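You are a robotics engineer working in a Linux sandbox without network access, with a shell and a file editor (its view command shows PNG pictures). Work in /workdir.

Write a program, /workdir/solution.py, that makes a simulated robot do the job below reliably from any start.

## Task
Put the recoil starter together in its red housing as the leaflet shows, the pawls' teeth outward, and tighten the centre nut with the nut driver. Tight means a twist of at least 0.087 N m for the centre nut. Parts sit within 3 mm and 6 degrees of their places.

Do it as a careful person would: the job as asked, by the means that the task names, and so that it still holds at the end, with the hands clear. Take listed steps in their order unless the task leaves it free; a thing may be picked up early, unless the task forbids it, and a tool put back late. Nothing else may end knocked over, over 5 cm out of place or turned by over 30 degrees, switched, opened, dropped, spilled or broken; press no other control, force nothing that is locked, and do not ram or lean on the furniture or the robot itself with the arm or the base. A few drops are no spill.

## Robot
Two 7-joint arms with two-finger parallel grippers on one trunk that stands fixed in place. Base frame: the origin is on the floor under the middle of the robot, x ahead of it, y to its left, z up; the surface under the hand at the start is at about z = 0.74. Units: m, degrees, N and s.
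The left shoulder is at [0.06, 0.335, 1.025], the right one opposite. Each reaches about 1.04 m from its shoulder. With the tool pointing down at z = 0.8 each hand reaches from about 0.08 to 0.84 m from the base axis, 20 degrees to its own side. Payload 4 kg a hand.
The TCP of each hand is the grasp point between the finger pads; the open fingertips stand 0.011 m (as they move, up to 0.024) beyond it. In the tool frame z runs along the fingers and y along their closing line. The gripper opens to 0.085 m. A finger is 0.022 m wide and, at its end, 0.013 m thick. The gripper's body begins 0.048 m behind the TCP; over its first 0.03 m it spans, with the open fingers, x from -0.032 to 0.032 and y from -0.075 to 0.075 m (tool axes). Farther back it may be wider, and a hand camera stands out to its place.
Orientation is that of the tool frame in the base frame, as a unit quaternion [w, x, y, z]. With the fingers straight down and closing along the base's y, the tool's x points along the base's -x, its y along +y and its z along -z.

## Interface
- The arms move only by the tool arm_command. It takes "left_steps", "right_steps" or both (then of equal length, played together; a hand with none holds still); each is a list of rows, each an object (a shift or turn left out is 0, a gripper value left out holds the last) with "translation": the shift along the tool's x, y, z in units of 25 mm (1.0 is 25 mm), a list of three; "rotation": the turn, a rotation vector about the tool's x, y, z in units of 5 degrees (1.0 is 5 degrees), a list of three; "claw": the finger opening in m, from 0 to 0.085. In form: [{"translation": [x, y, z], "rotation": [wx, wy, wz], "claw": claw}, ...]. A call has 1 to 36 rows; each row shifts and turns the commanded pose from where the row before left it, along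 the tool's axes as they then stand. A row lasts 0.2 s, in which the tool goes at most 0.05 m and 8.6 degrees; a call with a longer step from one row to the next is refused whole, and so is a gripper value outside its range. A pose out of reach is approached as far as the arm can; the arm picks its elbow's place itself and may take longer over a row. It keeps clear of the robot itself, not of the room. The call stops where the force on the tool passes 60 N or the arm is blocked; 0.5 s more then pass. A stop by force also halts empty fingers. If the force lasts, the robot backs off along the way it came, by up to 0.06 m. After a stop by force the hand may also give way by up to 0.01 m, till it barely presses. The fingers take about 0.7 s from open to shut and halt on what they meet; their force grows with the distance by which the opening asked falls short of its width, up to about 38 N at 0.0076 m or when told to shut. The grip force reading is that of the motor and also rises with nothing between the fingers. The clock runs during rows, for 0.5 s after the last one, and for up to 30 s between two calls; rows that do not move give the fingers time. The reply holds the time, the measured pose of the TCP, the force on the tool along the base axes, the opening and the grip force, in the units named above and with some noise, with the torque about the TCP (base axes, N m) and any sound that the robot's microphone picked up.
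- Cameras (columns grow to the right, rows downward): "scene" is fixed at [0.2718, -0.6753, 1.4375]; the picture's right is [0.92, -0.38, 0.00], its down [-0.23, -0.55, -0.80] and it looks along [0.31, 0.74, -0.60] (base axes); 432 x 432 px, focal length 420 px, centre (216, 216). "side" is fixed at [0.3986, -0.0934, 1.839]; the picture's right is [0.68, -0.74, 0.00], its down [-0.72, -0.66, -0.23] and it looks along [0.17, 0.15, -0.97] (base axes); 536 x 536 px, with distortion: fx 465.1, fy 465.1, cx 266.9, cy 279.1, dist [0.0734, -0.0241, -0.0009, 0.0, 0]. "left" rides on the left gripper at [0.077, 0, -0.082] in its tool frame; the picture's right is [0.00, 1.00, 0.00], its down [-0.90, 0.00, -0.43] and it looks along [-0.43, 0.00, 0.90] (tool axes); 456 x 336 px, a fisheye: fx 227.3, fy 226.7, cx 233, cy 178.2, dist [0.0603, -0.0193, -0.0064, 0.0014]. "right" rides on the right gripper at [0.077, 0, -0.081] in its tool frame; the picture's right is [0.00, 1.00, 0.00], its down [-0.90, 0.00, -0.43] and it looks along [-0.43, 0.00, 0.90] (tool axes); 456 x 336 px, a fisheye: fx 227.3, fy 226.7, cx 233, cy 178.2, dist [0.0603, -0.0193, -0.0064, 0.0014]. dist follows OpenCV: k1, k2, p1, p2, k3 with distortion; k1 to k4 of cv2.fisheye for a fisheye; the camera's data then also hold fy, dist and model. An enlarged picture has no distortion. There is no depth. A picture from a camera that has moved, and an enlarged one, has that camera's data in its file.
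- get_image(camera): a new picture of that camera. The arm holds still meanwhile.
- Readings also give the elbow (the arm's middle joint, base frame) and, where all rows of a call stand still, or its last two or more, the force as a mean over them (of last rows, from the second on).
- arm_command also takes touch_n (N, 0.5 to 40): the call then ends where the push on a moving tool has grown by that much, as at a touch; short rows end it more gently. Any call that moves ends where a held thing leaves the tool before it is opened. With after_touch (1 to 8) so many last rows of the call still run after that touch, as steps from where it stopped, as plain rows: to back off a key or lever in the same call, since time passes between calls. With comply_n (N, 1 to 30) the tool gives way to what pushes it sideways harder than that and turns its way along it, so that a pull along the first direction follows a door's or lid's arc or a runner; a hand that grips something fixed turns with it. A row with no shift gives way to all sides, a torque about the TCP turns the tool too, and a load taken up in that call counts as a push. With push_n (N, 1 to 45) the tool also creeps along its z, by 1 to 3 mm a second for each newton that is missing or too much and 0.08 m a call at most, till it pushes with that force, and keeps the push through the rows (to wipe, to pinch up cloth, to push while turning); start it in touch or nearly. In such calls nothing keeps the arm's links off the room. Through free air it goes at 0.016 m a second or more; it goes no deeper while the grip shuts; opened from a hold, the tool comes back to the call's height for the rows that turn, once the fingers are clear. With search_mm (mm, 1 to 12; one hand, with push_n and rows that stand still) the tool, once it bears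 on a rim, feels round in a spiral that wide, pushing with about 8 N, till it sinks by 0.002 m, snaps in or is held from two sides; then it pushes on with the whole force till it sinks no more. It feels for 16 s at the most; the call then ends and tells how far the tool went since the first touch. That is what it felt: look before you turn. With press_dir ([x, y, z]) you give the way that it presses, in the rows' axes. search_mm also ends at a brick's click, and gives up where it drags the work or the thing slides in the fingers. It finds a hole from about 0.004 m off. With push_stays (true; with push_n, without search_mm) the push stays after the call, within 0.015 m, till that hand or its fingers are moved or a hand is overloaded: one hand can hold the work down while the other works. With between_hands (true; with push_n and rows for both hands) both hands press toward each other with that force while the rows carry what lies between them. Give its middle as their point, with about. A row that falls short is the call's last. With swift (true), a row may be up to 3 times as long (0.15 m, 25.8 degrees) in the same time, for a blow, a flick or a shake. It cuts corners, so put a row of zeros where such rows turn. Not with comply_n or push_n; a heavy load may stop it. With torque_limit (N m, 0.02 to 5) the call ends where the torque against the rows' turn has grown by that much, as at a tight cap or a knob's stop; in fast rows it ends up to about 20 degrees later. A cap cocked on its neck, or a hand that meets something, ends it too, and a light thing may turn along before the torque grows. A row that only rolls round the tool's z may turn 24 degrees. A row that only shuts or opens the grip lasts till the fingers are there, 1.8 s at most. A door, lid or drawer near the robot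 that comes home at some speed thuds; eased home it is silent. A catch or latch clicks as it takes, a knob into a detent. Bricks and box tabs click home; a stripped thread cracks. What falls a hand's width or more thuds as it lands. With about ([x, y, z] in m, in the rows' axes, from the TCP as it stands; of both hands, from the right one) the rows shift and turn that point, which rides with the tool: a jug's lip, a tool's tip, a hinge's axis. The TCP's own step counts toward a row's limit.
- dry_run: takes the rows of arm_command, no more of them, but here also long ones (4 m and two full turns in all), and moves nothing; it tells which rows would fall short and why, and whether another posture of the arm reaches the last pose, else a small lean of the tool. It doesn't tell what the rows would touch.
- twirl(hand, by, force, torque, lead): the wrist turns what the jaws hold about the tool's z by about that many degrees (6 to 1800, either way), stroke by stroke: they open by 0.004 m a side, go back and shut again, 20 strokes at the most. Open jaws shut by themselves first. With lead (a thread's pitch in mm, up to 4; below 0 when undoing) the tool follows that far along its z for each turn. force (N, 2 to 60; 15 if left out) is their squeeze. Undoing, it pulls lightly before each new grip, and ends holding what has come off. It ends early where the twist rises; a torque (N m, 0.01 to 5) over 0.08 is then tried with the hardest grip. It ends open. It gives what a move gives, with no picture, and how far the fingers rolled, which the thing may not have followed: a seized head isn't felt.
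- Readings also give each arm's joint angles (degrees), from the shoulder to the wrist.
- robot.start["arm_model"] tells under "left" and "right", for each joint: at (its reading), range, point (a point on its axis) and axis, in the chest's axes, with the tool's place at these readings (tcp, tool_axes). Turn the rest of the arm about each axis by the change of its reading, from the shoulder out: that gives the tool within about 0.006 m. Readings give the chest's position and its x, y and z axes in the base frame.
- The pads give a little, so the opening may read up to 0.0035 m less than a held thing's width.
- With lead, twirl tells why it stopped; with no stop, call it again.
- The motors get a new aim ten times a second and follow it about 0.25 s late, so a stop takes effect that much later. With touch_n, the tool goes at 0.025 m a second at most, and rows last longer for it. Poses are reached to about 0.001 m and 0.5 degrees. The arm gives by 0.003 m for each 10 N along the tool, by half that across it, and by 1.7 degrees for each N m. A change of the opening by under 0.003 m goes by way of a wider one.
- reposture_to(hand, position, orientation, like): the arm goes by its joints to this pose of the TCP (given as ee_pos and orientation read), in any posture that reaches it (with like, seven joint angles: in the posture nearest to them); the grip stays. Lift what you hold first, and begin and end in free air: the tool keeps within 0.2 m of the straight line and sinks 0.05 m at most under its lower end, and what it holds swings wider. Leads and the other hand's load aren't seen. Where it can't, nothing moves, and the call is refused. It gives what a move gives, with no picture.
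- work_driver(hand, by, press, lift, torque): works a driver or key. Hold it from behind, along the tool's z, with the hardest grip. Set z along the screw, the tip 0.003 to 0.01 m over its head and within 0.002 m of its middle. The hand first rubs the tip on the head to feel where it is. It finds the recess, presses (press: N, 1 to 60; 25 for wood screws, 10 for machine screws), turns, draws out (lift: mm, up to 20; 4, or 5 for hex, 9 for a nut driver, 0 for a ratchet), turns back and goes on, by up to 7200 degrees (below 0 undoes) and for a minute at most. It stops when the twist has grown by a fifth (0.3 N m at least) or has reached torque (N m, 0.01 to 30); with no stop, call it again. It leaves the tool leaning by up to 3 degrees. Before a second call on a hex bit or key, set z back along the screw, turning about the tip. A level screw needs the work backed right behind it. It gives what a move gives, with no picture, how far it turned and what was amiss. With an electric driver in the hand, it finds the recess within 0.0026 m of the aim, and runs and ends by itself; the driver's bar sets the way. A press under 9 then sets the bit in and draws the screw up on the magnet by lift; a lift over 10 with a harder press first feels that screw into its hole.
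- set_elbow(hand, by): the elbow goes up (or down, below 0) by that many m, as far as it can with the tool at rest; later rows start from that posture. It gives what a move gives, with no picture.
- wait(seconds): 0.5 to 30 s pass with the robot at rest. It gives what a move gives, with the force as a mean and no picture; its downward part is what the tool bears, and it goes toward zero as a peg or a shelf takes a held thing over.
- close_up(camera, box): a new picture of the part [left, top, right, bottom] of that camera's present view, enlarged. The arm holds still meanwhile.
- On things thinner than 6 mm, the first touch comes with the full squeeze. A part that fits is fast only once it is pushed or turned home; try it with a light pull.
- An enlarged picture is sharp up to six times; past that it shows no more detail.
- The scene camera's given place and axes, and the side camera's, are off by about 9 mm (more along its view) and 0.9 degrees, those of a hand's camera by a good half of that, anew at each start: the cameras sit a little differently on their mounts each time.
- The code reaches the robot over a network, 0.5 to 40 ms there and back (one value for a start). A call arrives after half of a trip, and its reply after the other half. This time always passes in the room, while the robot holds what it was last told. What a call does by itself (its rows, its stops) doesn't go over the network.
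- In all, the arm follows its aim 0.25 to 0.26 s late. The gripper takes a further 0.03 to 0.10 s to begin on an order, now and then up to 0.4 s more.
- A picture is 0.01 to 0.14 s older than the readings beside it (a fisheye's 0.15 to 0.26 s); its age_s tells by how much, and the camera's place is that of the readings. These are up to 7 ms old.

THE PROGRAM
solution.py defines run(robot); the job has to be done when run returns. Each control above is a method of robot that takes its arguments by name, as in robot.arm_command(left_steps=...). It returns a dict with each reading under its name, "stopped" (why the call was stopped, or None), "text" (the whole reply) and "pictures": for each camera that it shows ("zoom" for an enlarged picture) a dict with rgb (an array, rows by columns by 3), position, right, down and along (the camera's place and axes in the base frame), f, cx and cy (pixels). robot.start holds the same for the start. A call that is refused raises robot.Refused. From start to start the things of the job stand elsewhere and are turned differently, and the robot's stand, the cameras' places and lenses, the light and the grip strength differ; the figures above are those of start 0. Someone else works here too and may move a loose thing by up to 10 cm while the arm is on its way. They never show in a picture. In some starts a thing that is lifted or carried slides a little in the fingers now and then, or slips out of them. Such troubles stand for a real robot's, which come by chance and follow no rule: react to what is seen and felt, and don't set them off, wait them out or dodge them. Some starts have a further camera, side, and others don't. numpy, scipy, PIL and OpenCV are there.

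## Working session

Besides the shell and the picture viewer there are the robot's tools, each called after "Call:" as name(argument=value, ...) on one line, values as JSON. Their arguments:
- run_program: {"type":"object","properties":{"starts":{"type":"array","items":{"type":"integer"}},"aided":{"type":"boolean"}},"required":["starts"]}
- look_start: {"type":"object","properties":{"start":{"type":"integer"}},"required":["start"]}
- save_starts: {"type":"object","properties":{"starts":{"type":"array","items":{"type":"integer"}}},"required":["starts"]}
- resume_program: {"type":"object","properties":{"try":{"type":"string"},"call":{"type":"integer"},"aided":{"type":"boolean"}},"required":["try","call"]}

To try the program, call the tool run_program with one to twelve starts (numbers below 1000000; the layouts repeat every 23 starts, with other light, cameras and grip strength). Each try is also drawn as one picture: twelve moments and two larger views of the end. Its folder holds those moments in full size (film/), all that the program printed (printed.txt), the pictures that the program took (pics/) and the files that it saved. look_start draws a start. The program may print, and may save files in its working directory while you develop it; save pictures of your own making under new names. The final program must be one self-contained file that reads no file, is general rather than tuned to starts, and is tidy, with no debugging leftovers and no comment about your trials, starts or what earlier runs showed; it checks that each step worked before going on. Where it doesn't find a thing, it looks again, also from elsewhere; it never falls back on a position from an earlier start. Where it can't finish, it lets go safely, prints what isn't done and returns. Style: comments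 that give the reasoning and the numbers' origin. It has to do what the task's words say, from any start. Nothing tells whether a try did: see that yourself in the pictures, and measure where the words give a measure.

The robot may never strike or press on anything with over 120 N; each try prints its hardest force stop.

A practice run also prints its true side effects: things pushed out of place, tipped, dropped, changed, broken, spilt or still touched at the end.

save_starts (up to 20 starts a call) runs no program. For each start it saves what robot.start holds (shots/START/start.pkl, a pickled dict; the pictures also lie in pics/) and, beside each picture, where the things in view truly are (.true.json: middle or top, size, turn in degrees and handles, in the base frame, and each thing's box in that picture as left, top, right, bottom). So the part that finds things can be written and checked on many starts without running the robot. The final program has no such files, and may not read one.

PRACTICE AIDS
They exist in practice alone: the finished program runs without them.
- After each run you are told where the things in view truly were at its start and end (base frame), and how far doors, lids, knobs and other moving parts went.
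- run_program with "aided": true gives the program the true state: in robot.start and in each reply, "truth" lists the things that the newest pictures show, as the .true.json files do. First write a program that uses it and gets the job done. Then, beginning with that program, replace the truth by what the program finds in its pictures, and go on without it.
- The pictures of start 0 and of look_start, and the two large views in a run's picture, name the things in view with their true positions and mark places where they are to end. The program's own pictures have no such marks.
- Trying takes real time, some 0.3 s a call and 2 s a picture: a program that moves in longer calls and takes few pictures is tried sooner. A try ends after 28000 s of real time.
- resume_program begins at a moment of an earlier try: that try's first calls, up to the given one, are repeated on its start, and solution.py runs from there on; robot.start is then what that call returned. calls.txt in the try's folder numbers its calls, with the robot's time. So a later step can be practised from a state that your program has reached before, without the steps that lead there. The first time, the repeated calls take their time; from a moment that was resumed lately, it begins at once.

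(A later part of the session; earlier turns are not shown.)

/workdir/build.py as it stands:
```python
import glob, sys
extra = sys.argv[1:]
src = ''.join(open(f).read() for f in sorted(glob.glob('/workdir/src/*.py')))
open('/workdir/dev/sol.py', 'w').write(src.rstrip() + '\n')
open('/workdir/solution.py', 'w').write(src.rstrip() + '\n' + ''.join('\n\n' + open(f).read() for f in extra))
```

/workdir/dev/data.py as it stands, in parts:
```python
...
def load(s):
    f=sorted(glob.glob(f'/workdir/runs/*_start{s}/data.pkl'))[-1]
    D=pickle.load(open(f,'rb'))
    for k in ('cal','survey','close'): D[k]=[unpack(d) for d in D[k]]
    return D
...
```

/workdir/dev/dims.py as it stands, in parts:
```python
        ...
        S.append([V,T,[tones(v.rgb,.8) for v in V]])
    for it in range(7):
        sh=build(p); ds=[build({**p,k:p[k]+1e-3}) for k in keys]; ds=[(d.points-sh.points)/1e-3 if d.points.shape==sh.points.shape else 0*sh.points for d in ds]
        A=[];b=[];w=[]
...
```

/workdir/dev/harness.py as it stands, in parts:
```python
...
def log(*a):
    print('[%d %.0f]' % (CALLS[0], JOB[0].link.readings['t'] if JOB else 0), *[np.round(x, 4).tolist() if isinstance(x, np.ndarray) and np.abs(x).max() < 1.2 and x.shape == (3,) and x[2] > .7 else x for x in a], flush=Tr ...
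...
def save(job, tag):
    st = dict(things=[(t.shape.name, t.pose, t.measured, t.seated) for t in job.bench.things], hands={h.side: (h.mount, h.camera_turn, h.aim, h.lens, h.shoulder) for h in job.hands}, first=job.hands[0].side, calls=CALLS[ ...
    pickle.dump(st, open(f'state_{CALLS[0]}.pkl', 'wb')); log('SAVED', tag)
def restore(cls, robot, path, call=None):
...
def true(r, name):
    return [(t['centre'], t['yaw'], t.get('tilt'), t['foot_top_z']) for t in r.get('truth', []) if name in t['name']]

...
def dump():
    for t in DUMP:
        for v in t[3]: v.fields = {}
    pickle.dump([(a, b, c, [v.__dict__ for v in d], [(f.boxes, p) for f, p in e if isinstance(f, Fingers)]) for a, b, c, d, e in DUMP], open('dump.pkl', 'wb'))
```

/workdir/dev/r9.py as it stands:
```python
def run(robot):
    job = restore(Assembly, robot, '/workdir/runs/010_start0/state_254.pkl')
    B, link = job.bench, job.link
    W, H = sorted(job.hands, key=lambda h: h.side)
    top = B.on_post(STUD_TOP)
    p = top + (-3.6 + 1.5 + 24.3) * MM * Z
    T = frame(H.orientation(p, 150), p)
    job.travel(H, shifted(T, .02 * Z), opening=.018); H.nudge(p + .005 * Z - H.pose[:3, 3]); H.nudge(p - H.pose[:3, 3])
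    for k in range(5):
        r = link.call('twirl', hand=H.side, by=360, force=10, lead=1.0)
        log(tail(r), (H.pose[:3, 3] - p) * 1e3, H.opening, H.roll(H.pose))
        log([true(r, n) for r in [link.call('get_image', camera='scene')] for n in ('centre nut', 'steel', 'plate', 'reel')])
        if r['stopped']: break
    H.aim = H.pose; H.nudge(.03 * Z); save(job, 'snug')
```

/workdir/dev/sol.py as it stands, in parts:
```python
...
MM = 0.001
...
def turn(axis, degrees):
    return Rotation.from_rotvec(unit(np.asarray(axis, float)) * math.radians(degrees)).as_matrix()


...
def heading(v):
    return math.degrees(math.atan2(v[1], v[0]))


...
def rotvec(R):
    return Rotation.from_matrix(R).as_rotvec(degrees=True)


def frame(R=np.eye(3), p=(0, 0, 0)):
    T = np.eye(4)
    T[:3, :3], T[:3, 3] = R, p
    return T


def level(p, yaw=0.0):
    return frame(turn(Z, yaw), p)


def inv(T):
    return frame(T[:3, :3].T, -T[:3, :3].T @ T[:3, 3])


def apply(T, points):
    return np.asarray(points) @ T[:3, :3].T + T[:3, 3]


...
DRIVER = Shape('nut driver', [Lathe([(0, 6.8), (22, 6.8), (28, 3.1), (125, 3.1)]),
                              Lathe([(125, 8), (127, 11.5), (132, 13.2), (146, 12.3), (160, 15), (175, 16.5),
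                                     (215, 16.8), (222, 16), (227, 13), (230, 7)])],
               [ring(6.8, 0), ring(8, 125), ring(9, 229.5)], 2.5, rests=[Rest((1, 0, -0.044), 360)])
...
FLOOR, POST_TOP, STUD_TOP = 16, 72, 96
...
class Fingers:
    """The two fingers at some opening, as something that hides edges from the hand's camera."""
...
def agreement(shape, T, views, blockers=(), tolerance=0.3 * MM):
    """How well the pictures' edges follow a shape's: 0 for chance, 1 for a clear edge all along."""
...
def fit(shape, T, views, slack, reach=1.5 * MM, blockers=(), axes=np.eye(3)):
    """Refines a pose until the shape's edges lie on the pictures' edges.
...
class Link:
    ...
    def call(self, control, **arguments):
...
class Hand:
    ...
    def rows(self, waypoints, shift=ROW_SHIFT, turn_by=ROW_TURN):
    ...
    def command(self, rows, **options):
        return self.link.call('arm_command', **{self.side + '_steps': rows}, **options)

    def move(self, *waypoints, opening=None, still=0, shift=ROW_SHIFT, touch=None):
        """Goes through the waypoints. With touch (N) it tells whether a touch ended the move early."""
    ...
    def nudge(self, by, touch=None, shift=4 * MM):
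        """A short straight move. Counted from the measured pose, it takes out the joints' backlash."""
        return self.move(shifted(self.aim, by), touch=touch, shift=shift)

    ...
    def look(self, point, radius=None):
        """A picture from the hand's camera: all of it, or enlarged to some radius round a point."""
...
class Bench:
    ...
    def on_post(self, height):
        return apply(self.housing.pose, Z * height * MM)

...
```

Call:
resume_program(try="026_start0", call=356, aided=true)

```text
start 0: the program ran to its end; ended at 783 s after 78 calls; force stops 0; side effects: rs driver is still touched; picture: runs/027_start0/film.png
truly, at the start (base frame, m): spring cassette middle [0.786, 0.215, 0.746], turned -82.0 degrees; blue thrust washer middle [0.606, -0.195, 0.766], turned -96.0 degrees; rope reel middle [0.55, 0.326, 0.755], turned 129.0 degrees; orange pawl middle [0.548, -0.09, 0.747], turned -138.0 degrees; orange pawl middle [0.467, -0.045, 0.759], turned 25.0 degrees; friction spring middle [0.722, -0.149, 0.746], turned -138.0 degrees; guide plate middle [0.745, -0.275, 0.746], turned -115.0 degrees; steel washer middle [0.599, -0.255, 0.765], turned -96.0 degrees; starter parts holder middle [0.55, -0.25, 0.752], turned -96.0 degrees
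truly, at the end (base frame, m): rope reel middle [0.555, 0.05, 0.788], turned 86.0 degrees; orange pawl middle [0.552, 0.018, 0.805], turned -94.0 degrees; orange pawl middle [0.557, 0.083, 0.805], turned 86.0 degrees; guide plate middle [0.555, 0.049, 0.821], turned -104.0 degrees; steel washer middle [0.554, 0.05, 0.828], turned -121.0 degrees; centre nut middle [0.555, 0.05, 0.831], turned 85.0 degrees; nut driver middle [0.554, 0.051, 0.952], turned 158.0 degrees; starter parts holder middle [0.55, -0.25, 0.752], turned -96.0 degrees; leaflet middle [0.959, -0.007, 0.873], turned -95.0 degrees
403 731] 0 [-0.15 -0.17  0.08] [0.1 0.3 3.2] [-0.05, -0.2, -0.02] {"left joints allow a turn about the tool's z of": [130.0, -60.0]} 68.1
[404 734] 1 [-0.68 -0.45 -0.01] [ 0.6 -1.   2.9] [-0.06, -0.18, 0.02] {"left joints allow a turn about the tool's z of": [140.0, 0.0]} 51.5
[405 737] 2 [ 0.17 -0.34 -0.1 ] [-0.4 -0.4  3.7] [-0.06, -0.06, 0.02] {"left joints allow a turn about the tool's z of": [60.0, -200.0]} 34.4
[406 740] 3 [-0.76  0.76 -0.39] [0.6 0.1 3.2] [-0.17, -0.08, 0.02] {"left joints allow a turn about the tool's z of": [190.0, -270.0]} 18.1
[408 741] [[([0.555, 0.05, 0.831], 105.0, 0, [0.829, 0.834])], [([0.554, 0.05, 0.828], -119.0, 0, [0.827, 0.829])], [([0.555, 0.05, 0.788], 87.0, 0, [0.773, 0.803])]]
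[413 747] tip [1.59 0.27 0.2 ] [0.65, 0.73, 0.82] 0.0276
[415 749] trial 5 1.2 [ 0.04 -0.26 -0.01] [79.6, 56.4, 38.6, 75.7, 36.8, 73.5, 65.5]
[416 752] 0 [ 2.53  0.41 -0.02] [ 0.7 -0.3  4.1] [-0.08, -0.07, -0.01] {"left joints allow a turn about the tool's z of": [130.0, -80.0]} 68.5
[417 755] 1 [ 0.86  0.08 -0.03] [-0.5 -0.1  4.8] [-0.05, -0.08, -0.01] {"left joints allow a turn about the tool's z of": [140.0, -10.0]} 51.5
[418 758] 2 [ 1.05 -0.49 -0.29] [ 1.1 -0.6  3.4] [-0.13, -0.13, 0.0] {"left joints allow a turn about the tool's z of": [60.0, -200.0]} 34.2
[419 761] 3 [-0.05 -0.48 -0.17] [-1.3 -0.3  3.8] [-0.19, 0.08, -0.02] {"left joints allow a turn about the tool's z of": [190.0, -270.0]} 18.1
[421 762] [[([0.555, 0.05, 0.831], 86.0, 0, [0.829, 0.834])], [([0.554, 0.05, 0.828], -121.0, 0, [0.827, 0.829])], [([0.555, 0.05, 0.788], 86.0, 0, [0.773, 0.803])]]
[426 768] tip [-0.89  2.55  0.15] [0.63, 0.69, 0.84] 0.0272
[428 770] trial 2 0.8 [ 1.05  0.68 -0.12] [80.4, 57.0, 41.1, 75.8, 35.0, 72.0, 67.0]
[429 773] 0 [-0.64 -0.46 -0.14] [0.3 0.1 0.1] [0.0, -0.03, -0.02] {"left joints allow a turn about the tool's z of": [130.0, -50.0]} 68.3
[430 776] 1 [ 0.48 -1.25 -0.3 ] [-0.2 -1.7  0.2] [-0.19, 0.05, -0.06] {"left joints allow a turn about the tool's z of": [140.0, 0.0]} 51.7
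[431 779] 2 [ 1.18  0.48 -0.03] [ 0.5 -0.6 -0.5] [-0.07, -0.02, 0.01] {"left joints allow a turn about the tool's z of": [60.0, -200.0]} 34.3
[432 782] 3 [ 0.17 -0.21  0.1 ] [ 0.1  0.  -0.2] [0.05, 0.06, 0.07] {"left joints allow a turn about the tool's z of": [190.0, -270.0]} 17.9
[434 783] [[([0.555, 0.05, 0.831], 85.0, 0, [0.829, 0.834])], [([0.554, 0.05, 0.828], -121.0, 0, [0.827, 0.829])], [([0.555, 0.05, 0.788], 86.0, 0, [0.773, 0.803])]]
[434 783] SAVED driver
```

```bash
cd /workdir && sed 's/{"left joints[^}]*}//' runs/027_start0/printed.txt | head -30 | cut -c1-230
```

```text
[361 663] tip [-1.62 -0.6   0.57] [0.61, 0.67, 0.81] 0.0281
[363 666] trial 3 0 [ 0.15 -0.85  0.55] [78.1, 53.5, 35.8, 77.6, 38.4, 72.3, 63.7]
[364 669] 0 [ 0.36 -0.17  0.37] [0.6 0.1 1.2] [0.01, -0.06, -0.01]  68.5
[365 672] 1 [-0.48 -1.11  0.19] [ 0.8 -0.3  2.1] [0.09, -0.14, 0.06]  51.3
[366 675] 2 [-0.77 -0.85  0.3 ] [-0.1 -2.  -0.6] [-0.11, -0.02, -0.04]  34.9
[367 678] 3 [-0.86 -0.95 -0.54] [-0.2 -1.5 -0.8] [-0.29, 0.14, -0.05]  17.8
[369 678] [[([0.555, 0.05, 0.832], -97.0, 0, [0.829, 0.834])], [([0.555, 0.049, 0.828], -54.0, 0, [0.827, 0.829])], [([0.555, 0.05, 0.788], 90.0, 0, [0.773, 0.803])]]
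[374 684] tip [-0.78  0.1  -0.04] [0.63, 0.69, 0.79] 0.0276
[376 687] trial 3 0.6 [ 0.34 -0.47  0.57] [80.3, 56.0, 41.1, 76.3, 34.3, 71.7, 67.1]
[377 690] 0 [1.02 0.61 0.4 ] [0.1 0.2 3.5] [-0.01, -0.09, -0.01]  68.3
[378 692] 1 [ 0.5  -1.01 -4.72] [-0.5 -0.8  0.7] [-0.12, 0.02, -0.04]  51.4
[379 695] 2 [-0.07 -0.94 -4.83] [ 0.1 -1.1  1.3] [-0.26, 0.06, -0.06]  34.5
[380 698] 3 [ 0.14 -0.63 -4.95] [-1.3 -1.9  1.9] [-0.23, 0.08, -0.03]  17.7
[382 700] [[([0.555, 0.05, 0.832], -151.0, 0, [0.829, 0.834])], [([0.555, 0.049, 0.828], -85.0, 0, [0.827, 0.829])], [([0.555, 0.05, 0.788], 89.0, 0, [0.773, 0.803])]]
[387 705] tip [-0.97 -0.25  0.15] [0.63, 0.69, 0.82] 0.0276
[389 707] trial 3 1.2 [ 0.42 -0.02  0.52] [80.2, 56.4, 40.7, 76.1, 34.8, 72.3, 66.5]
[390 710] 0 [ 1.18 -0.61 -4.59] [0.6 0.4 2. ] [0.04, -0.02, 0.01]  68.0
[391 713] 1 [ 0.94 -0.51 -4.89] [-0.2 -1.8  1.1] [-0.15, -0.06, 0.01]  51.4
[392 716] 2 [ 0.77 -0.6  -4.61] [-0.7 -1.8  3.3] [-0.24, 0.03, -0.01]  34.8
[393 719] 3 [ 0.57 -0.57 -4.73] [-0.6 -2.   1.4] [-0.33, 0.16, -0.05]  17.4
[395 720] [[([0.555, 0.05, 0.831], 148.0, 0, [0.829, 0.834])], [([0.554, 0.049, 0.828], -117.0, 0, [0.827, 0.829])], [([0.555, 0.05, 0.788], 87.0, 0, [0.773, 0.803])]]
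[400 726] tip [-1.22 -0.56 -0.1 ] [0.65, 0.72, 0.8] 0.0276
[402 728] trial 5 0 [0.55 0.23 0.14] [80.7, 57.0, 41.3, 76.1, 34.8, 72.3, 66.5]
[403 731] 0 [-0.15 -0.17  0.08] [0.1 0.3 3.2] [-0.05, -0.2, -0.02]  68.1
[404 734] 1 [-0.68 -0.45 -0.01] [ 0.6 -1.   2.9] [-0.06, -0.18, 0.02]  51.5
[405 737] 2 [ 0.17 -0.34 -0.1 ] [-0.4 -0.4  3.7] [-0.06, -0.06, 0.02]  34.4
[406 740] 3 [-0.76  0.76 -0.39] [0.6 0.1 3.2] [-0.17, -0.08, 0.02]  18.1
[408 741] [[([0.555, 0.05, 0.831], 105.0, 0, [0.829, 0.834])], [([0.554, 0.05, 0.828], -119.0, 0, [0.827, 0.829])], [([0.555, 0.05, 0.788], 87.0, 0, [0.773, 0.803])]]
[413 747] tip [1.59 0.27 0.2 ] [0.65, 0.73, 0.82] 0.0276
[415 749] trial 5 1.2 [ 0.04 -0.26 -0.01] [79.6, 56.4, 38.6, 75.7, 36.8, 73.5, 65.5]
```

```bash
cd /workdir
cat > dev/r8.py <<'E'
def run(robot):
    job = restore(Assembly, robot, '/workdir/runs/025_start0/state_282.pkl')
    B, link = job.bench, job.link
    W, H = sorted(job.hands, key=lambda h: h.side)
    holdW, home, nutT = pickle.load(open('/workdir/runs/025_start0/hold.pkl', 'rb'))
    top = B.on_post(STUD_TOP); az = heading(top - W.shoulder)
    ntop = np.array([*nutT[:2, 3], nutT[2, 3] + 5.4 * MM])
    log(W.opening)
    def tip(): return ((W.pose @ holdW)[:3, 3] - ntop) * 1e3
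    def remeasure():
        nonlocal holdW
        link.call('wait', seconds=.5)
        D = W.pose @ holdW
        views = [h.look(apply(D, 115 * MM * Z), 0.135) for h in (W, H)] + [H.look(D[:3, 3], .025)]; bl = [(Fingers(.028), W.pose), (Fingers(.085), H.pose)]
        D2 = fit(DRIVER, D, views, [2 * MM] * 3 + [1, 1, .01], 1.5 * MM, bl); log('tip', (inv(D) @ D2)[:3, 3] * 1e3, [round(agreement(DRIVER, D2, [v], bl), 2) for v in views], W.opening)
        holdW = inv(W.pose) @ D2
    def pose(yaw, u, lean, off, z):
        d = turn(Z, u) @ X
        return frame(turn(np.cross(Z, d), lean) @ turn(Z, yaw), np.array([*(ntop + off * MM * d)[:2], z])) @ inv(holdW)
    def press(keys, n):
        z = (W.pose @ holdW)[2, 3]; prev = W.pose; rows = []
        for s in np.arange(1, n + 1) / n:
            T = pose(*(np.array(keys[0]) * (1 - s) + np.array(keys[1]) * s), z)
            st = inv(prev) @ T; prev = T
            rows.append({'translation': (st[:3, 3] / 0.025).tolist(), 'rotation': (rotvec(st[:3, :3]) / 5).tolist()})
        r = W.command(rows, push_n=3, press_dir=(-holdW[:3, 2]).tolist())
        return np.round(tip(), 1).tolist()
    for trial in range(8):
        yaw = az + 85 - 7 * trial; u = yaw + 60
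        W.move(level(ntop + 5 * MM * Z, yaw) @ inv(holdW)); remeasure()
        W.move(pose(yaw, u, 5, 1.3, ntop[2] + 4 * MM))
        d = turn(Z, u) @ X
        W.nudge(1.3 * MM * d + 1.5 * MM * Z - tip() * MM); W.nudge(1.3 * MM * d - 2 * MM * Z - tip() * MM, touch=3)
        K = [(yaw, u, 5, 1.3), (yaw, u, 5, 1.3), (yaw - 8, u, 5, -1.8), (yaw - 16, u, 0, -1.5), (yaw - 20, u, 0, 0)]
        out = [np.round(tip(), 1).tolist()]
        for a, b, n in zip(K, K[1:], (3, 8, 8, 4)):
            out.append(press((a, b), n))
            if out[-1][2] < -3: break
        log('trial', trial, 'IN' if out[-1][2] < -3 else '--', out)
        W.aim = W.pose; W.nudge((5 - tip()[2]) * MM * Z)
        log([true(r, n)[0][1] for r in [link.call('get_image', camera='scene')] for n in ('centre nut', 'steel', 'reel') if true(r, n)])
    pickle.dump((holdW, home, nutT), open('hold.pkl', 'wb')); save(job, 'driver')
E
python3 build.py dev/harness.py dev/r8.py
```

```text
(no output)
```

Call:
resume_program(try="025_start0", call=282, aided=true)

```text
start 0: the program ran to its end; ended at 681 s after 102 calls; force stops 0; side effects: rs driver is still touched; picture: runs/028_start0/film.png
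truly, at the start (base frame, m): spring cassette middle [0.786, 0.215, 0.746], turned -82.0 degrees; blue thrust washer middle [0.606, -0.195, 0.766], turned -96.0 degrees; rope reel middle [0.55, 0.326, 0.755], turned 129.0 degrees; orange pawl middle [0.548, -0.09, 0.747], turned -138.0 degrees; orange pawl middle [0.467, -0.045, 0.759], turned 25.0 degrees; friction spring middle [0.722, -0.149, 0.746], turned -138.0 degrees; guide plate middle [0.745, -0.275, 0.746], turned -115.0 degrees; steel washer middle [0.599, -0.255, 0.765], turned -96.0 degrees; starter parts holder middle [0.55, -0.25, 0.752], turned -96.0 degrees
truly, at the end (base frame, m): rope reel middle [0.555, 0.05, 0.788], turned 89.0 degrees; orange pawl middle [0.554, 0.018, 0.805], turned -91.0 degrees; orange pawl middle [0.555, 0.083, 0.805], turned 89.0 degrees; guide plate middle [0.555, 0.049, 0.821], turned -93.0 degrees; steel washer middle [0.555, 0.05, 0.828], turned -62.0 degrees; centre nut middle [0.555, 0.05, 0.832], turned -148.0 degrees; nut driver middle [0.553, 0.049, 0.953], turned -179.0 degrees; starter parts holder middle [0.55, -0.25, 0.752], turned -96.0 degrees; leaflet middle [0.959, -0.007, 0.873], turned -95.0 degrees
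[282 587] 0.0281
[287 590] tip [-0.79  0.06  0.31] [0.64, 0.67, 0.86] 0.0281
[293 599] trial 0 IN [[-0.2, 0.9, 0.3], [-0.0, 1.2, 0.3], [-0.7, -1.6, -2.7], [1.5, -0.9, -4.6]]
[295 600] [-98.0, -59.0, 89.0]
[300 602] tip [-1.22  0.57 -0.07] [0.65, 0.75, 0.76] 0.0281
[306 611] trial 1 IN [[0.2, 1.7, 0.2], [0.3, 1.7, 0.2], [0.4, -1.2, -1.9], [-0.2, -1.7, -4.7]]
[308 612] [-104.0, -60.0, 89.0]
[313 614] tip [-0.26  0.57 -0.12] [0.64, 0.79, 0.77] 0.0281
[318 621] trial 2 IN [[-0.1, 1.1, 0.1], [-0.3, 0.6, -0.1], [0.4, -1.0, -3.2]]
[320 622] [-105.0, -60.0, 89.0]
[325 624] tip [-0.77  0.26  0.18] [0.66, 0.79, 0.69] 0.0277
[331 633] trial 3 IN [[-1.0, 0.6, 0.1], [0.9, 1.0, 0.1], [0.5, -0.6, -0.6], [0.1, -1.1, -3.7]]
[333 634] [-119.0, -60.0, 89.0]
[338 636] tip [ 0.41  0.74 -0.06] [0.68, 0.8, 0.74] 0.0277
[343 643] trial 4 IN [[0.1, 1.4, 0.0], [-0.1, 1.1, -0.1], [-0.1, -0.9, -4.5]]
[345 644] [-121.0, -60.0, 89.0]
[350 646] tip [0.8  0.27 0.03] [0.68, 0.78, 0.79] 0.0277
[356 655] trial 5 IN [[0.0, 1.6, -0.0], [0.9, 1.3, -0.2], [-0.5, -0.3, -1.1], [-0.7, -0.6, -4.9]]
[358 656] [-134.0, -60.0, 89.0]
[363 658] tip [1.12 0.11 0.  ] [0.7, 0.75, 0.82] 0.0277
[369 667] trial 6 IN [[1.7, 0.7, -0.2], [0.6, 0.5, 0.0], [-2.4, -0.4, -3.0], [-0.1, -1.0, -5.1]]
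[371 668] [-140.0, -61.0, 89.0]
[376 671] tip [0.11 0.53 0.04] [0.69, 0.76, 0.81] 0.0277
[382 679] trial 7 IN [[1.8, 0.3, -0.2], [1.4, 1.2, -0.1], [-3.1, -0.1, -2.3], [0.2, -1.6, -4.9]]
[384 681] [-148.0, -62.0, 89.0]
[384 681] SAVED driver
```

```bash
cd /workdir
python3 - <<'E'
s=open('dev/r8.py').read()
s=s.replace("025_start0/state_282","028_start0/state_384").replace("025_start0/hold","028_start0/hold")
s=s.replace("range(8):\n        yaw = az + 85 - 7 * trial","range(7):\n        yaw = az + 90")
s=s.replace("""        W.aim = W.pose; W.nudge((5""","""        W.aim = W.pose; big = False
        if out[-1][2] < -3:
            z = (W.pose @ holdW)[2, 3] + .8 * MM; y = heading((W.pose @ holdW)[:3, 0]); res = []
            while y > az + 18 and not big:
                y -= 12
                W.move(pose(y, 0, 0, 0, z), shift=MM, still=2); r = link.readings
                Ms = [np.array(r['left_moment'])] + [np.array(link.call('wait', seconds=.5)['left_moment']) for _ in range(2)]
                M = np.mean(Ms, 0)[2] + np.cross(W.pose[:3, 3] - top, W.force)[2]
                res.append((round(y - az), round(M, 3), round(tip()[2], 1))); big = M > .45
            log(res, W.force, np.mean(Ms, 0), W.opening)
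            W.move(pose(y + 4, 0, 0, 0, z))
        W.nudge((5""")
s=s.replace("    pickle.dump((holdW","        if big: break\n    pickle.dump((holdW")
s=s.replace("true(r, n)[0][1]","(true(r, n)[0][1], true(r, n)[0][0][2])")
open('dev/r9.py','w').write(s)
E
python3 build.py dev/harness.py dev/r9.py
```

```text
(no output)
```

Call:
resume_program(try="028_start0", call=384, aided=true)

```text
start 0: the program ran to its end; ended at 896 s after 173 calls; force stops 0; side effects: rs driver is still touched; picture: runs/029_start0/film.png
truly, at the start (base frame, m): spring cassette middle [0.786, 0.215, 0.746], turned -82.0 degrees; blue thrust washer middle [0.606, -0.195, 0.766], turned -96.0 degrees; rope reel middle [0.55, 0.326, 0.755], turned 129.0 degrees; orange pawl middle [0.548, -0.09, 0.747], turned -138.0 degrees; orange pawl middle [0.467, -0.045, 0.759], turned 25.0 degrees; friction spring middle [0.722, -0.149, 0.746], turned -138.0 degrees; guide plate middle [0.745, -0.275, 0.746], turned -115.0 degrees; steel washer middle [0.599, -0.255, 0.765], turned -96.0 degrees; starter parts holder middle [0.55, -0.25, 0.752], turned -96.0 degrees
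truly, at the end (base frame, m): rope reel middle [0.555, 0.051, 0.788], turned 79.0 degrees; orange pawl middle [0.548, 0.019, 0.805], turned -101.0 degrees; orange pawl middle [0.561, 0.082, 0.805], turned 79.0 degrees; guide plate middle [0.555, 0.05, 0.82], turned -121.0 degrees; steel washer middle [0.555, 0.051, 0.827], turned -119.0 degrees; centre nut middle [0.555, 0.05, 0.831], turned -95.0 degrees; nut driver middle [0.554, 0.051, 0.953], turned 156.0 degrees; starter parts holder middle [0.55, -0.25, 0.752], turned -96.0 degrees; leaflet middle [0.959, -0.007, 0.873], turned -95.0 degrees

[413 718] [(141.0, 0.831), (-91.0, 0.828), (88.0, 0.788)]
[418 723] tip [-0.45 -0.53 -0.07] [0.65, 0.64, 0.82] 0.0267
[424 732] trial 1 IN [[0.7, 1.0, 0.2], [-0.5, 1.0, -0.3], [0.6, -0.8, -1.2], [1.1, -1.0, -4.5]]
[439 753] [(62, np.float64(0.019), np.float64(-4.7)), (50, np.float64(0.011), np.float64(-3.5)), (38, np.float64(-0.009), np.float64(-3.6)), (26, np.float64(0.024), np.float64(-3.9)), (14, np.float64(-0.017), np.float64(-4.1))] [-1.11 -2.44 -0.55] [-0.34  0.14 -0.07] 0.0267
[442 755] [(81.0, 0.831), (-94.0, 0.828), (87.0, 0.788)]
[447 760] tip [ 0.13 -0.28  0.02] [0.65, 0.65, 0.83] 0.0266
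[453 769] trial 2 IN [[-0.4, 1.1, 0.2], [0.1, 1.4, 0.2], [0.2, -0.8, -1.5], [0.6, -0.6, -4.8]]
[468 790] [(62, np.float64(0.016), np.float64(-4.8)), (50, np.float64(0.042), np.float64(-3.8)), (38, np.float64(-0.019), np.float64(-4.6)), (26, np.float64(0.007), np.float64(-5.0)), (14, np.float64(0.025), np.float64(-4.7))] [-1.11 -2.96 -1.6 ] [-0.42  0.13 -0.04] 0.0266
[471 792] [(20.0, 0.831), (-100.0, 0.828), (85.0, 0.788)]
[476 798] tip [-6.32 -0.42 -0.34] [0.59, 0.43, 0.31] 0.0252
[483 808] trial 3 -- [[-0.0, 1.8, 1.4], [0.0, 1.7, 1.4], [-0.9, -1.2, 1.6], [1.3, -2.1, 0.8], [0.1, -1.1, 1.0]]
[485 808] [(20.0, 0.831), (-100.0, 0.828), (85.0, 0.788)]
[490 811] tip [-2.24 -0.92 -0.81] [0.7, 0.66, 0.82] 0.0252
[497 821] trial 4 -- [[-0.3, 0.9, -0.3], [-0.4, 0.9, -0.3], [0.8, -0.6, 0.3], [-0.3, -1.5, -1.3], [0.3, -0.9, -1.4]]
[499 822] [(15.0, 0.831), (-101.0, 0.828), (85.0, 0.788)]
[504 825] tip [-1.02  0.12 -0.29] [0.69, 0.71, 0.79] 0.0252
[510 834] trial 5 IN [[-0.6, 0.5, -0.4], [-0.8, 0.6, -0.5], [1.2, 0.2, -0.1], [0.0, -1.5, -5.0]]
[525 855] [(62, np.float64(0.012), np.float64(-4.3)), (50, np.float64(0.025), np.float64(-4.5)), (38, np.float64(0.033), np.float64(-4.8)), (26, np.float64(0.034), np.float64(-4.9)), (14, np.float64(0.028), np.float64(-4.8))] [-0.13 -0.71 -3.77] [-0.07  0.1   0.01] 0.0247
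[528 858] [(-40.0, 0.831), (-108.0, 0.827), (82.0, 0.788)]
[533 863] tip [-0.93 -0.93 -0.07] [0.69, 0.71, 0.78] 0.0247
[539 872] trial 6 IN [[-0.6, 0.6, -0.7], [-0.5, 0.6, -0.9], [0.6, 0.4, -0.3], [-0.2, -1.7, -5.4]]
[554 894] [(62, np.float64(0.016), np.float64(-5.5)), (50, np.float64(0.019), np.float64(-5.5)), (38, np.float64(0.048), np.float64(-5.1)), (26, np.float64(0.052), np.float64(-5.1)), (14, np.float64(0.049), np.float64(-4.7))] [-0.93 -0.83 -4.06] [-0.11  0.26  0.02] 0.0237
[557 896] [(-95.0, 0.831), (-119.0, 0.827), (79.0, 0.788)]
[557 896] SAVED driver
```

```bash
cd /workdir; ls; wc -l src/*.py dev/*.py
```

```text
build.py
dev
mont.py
pics
runs
shots
solution.py
src
start0
v
   103 src/a_head.py
   281 src/b_shapes.py
   250 src/c_view.py
   231 src/d_hand.py
   171 src/e_bench.py
   131 src/f_plan.py
   336 src/g_job.py
    15 src/h_driver.py
    58 dev/cal0.py
    35 dev/cal1.py
    17 dev/chk.py
    26 dev/col.py
    54 dev/collect.py
    38 dev/data.py
    15 dev/dd.py
    57 dev/dims.py
    19 dev/drv.py
    60 dev/harness.py
    31 dev/loc.py
    13 dev/m2.py
    15 dev/m3.py
    20 dev/m4.py
    58 dev/meas.py
    19 dev/mk.py
    18 dev/mont.py
    39 dev/pl.py
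    11 dev/pw.py
     9 dev/r1.py
    17 dev/r2.py
    58 dev/r3.py
    22 dev/r4.py
    20 dev/r5.py
    29 dev/r6.py
    37 dev/r7.py
    42 dev/r8.py
    54 dev/r9.py
    12 dev/sk.py
  1518 dev/sol.py
    18 dev/sv.py
    69 dev/x0.py
  4026 total
```

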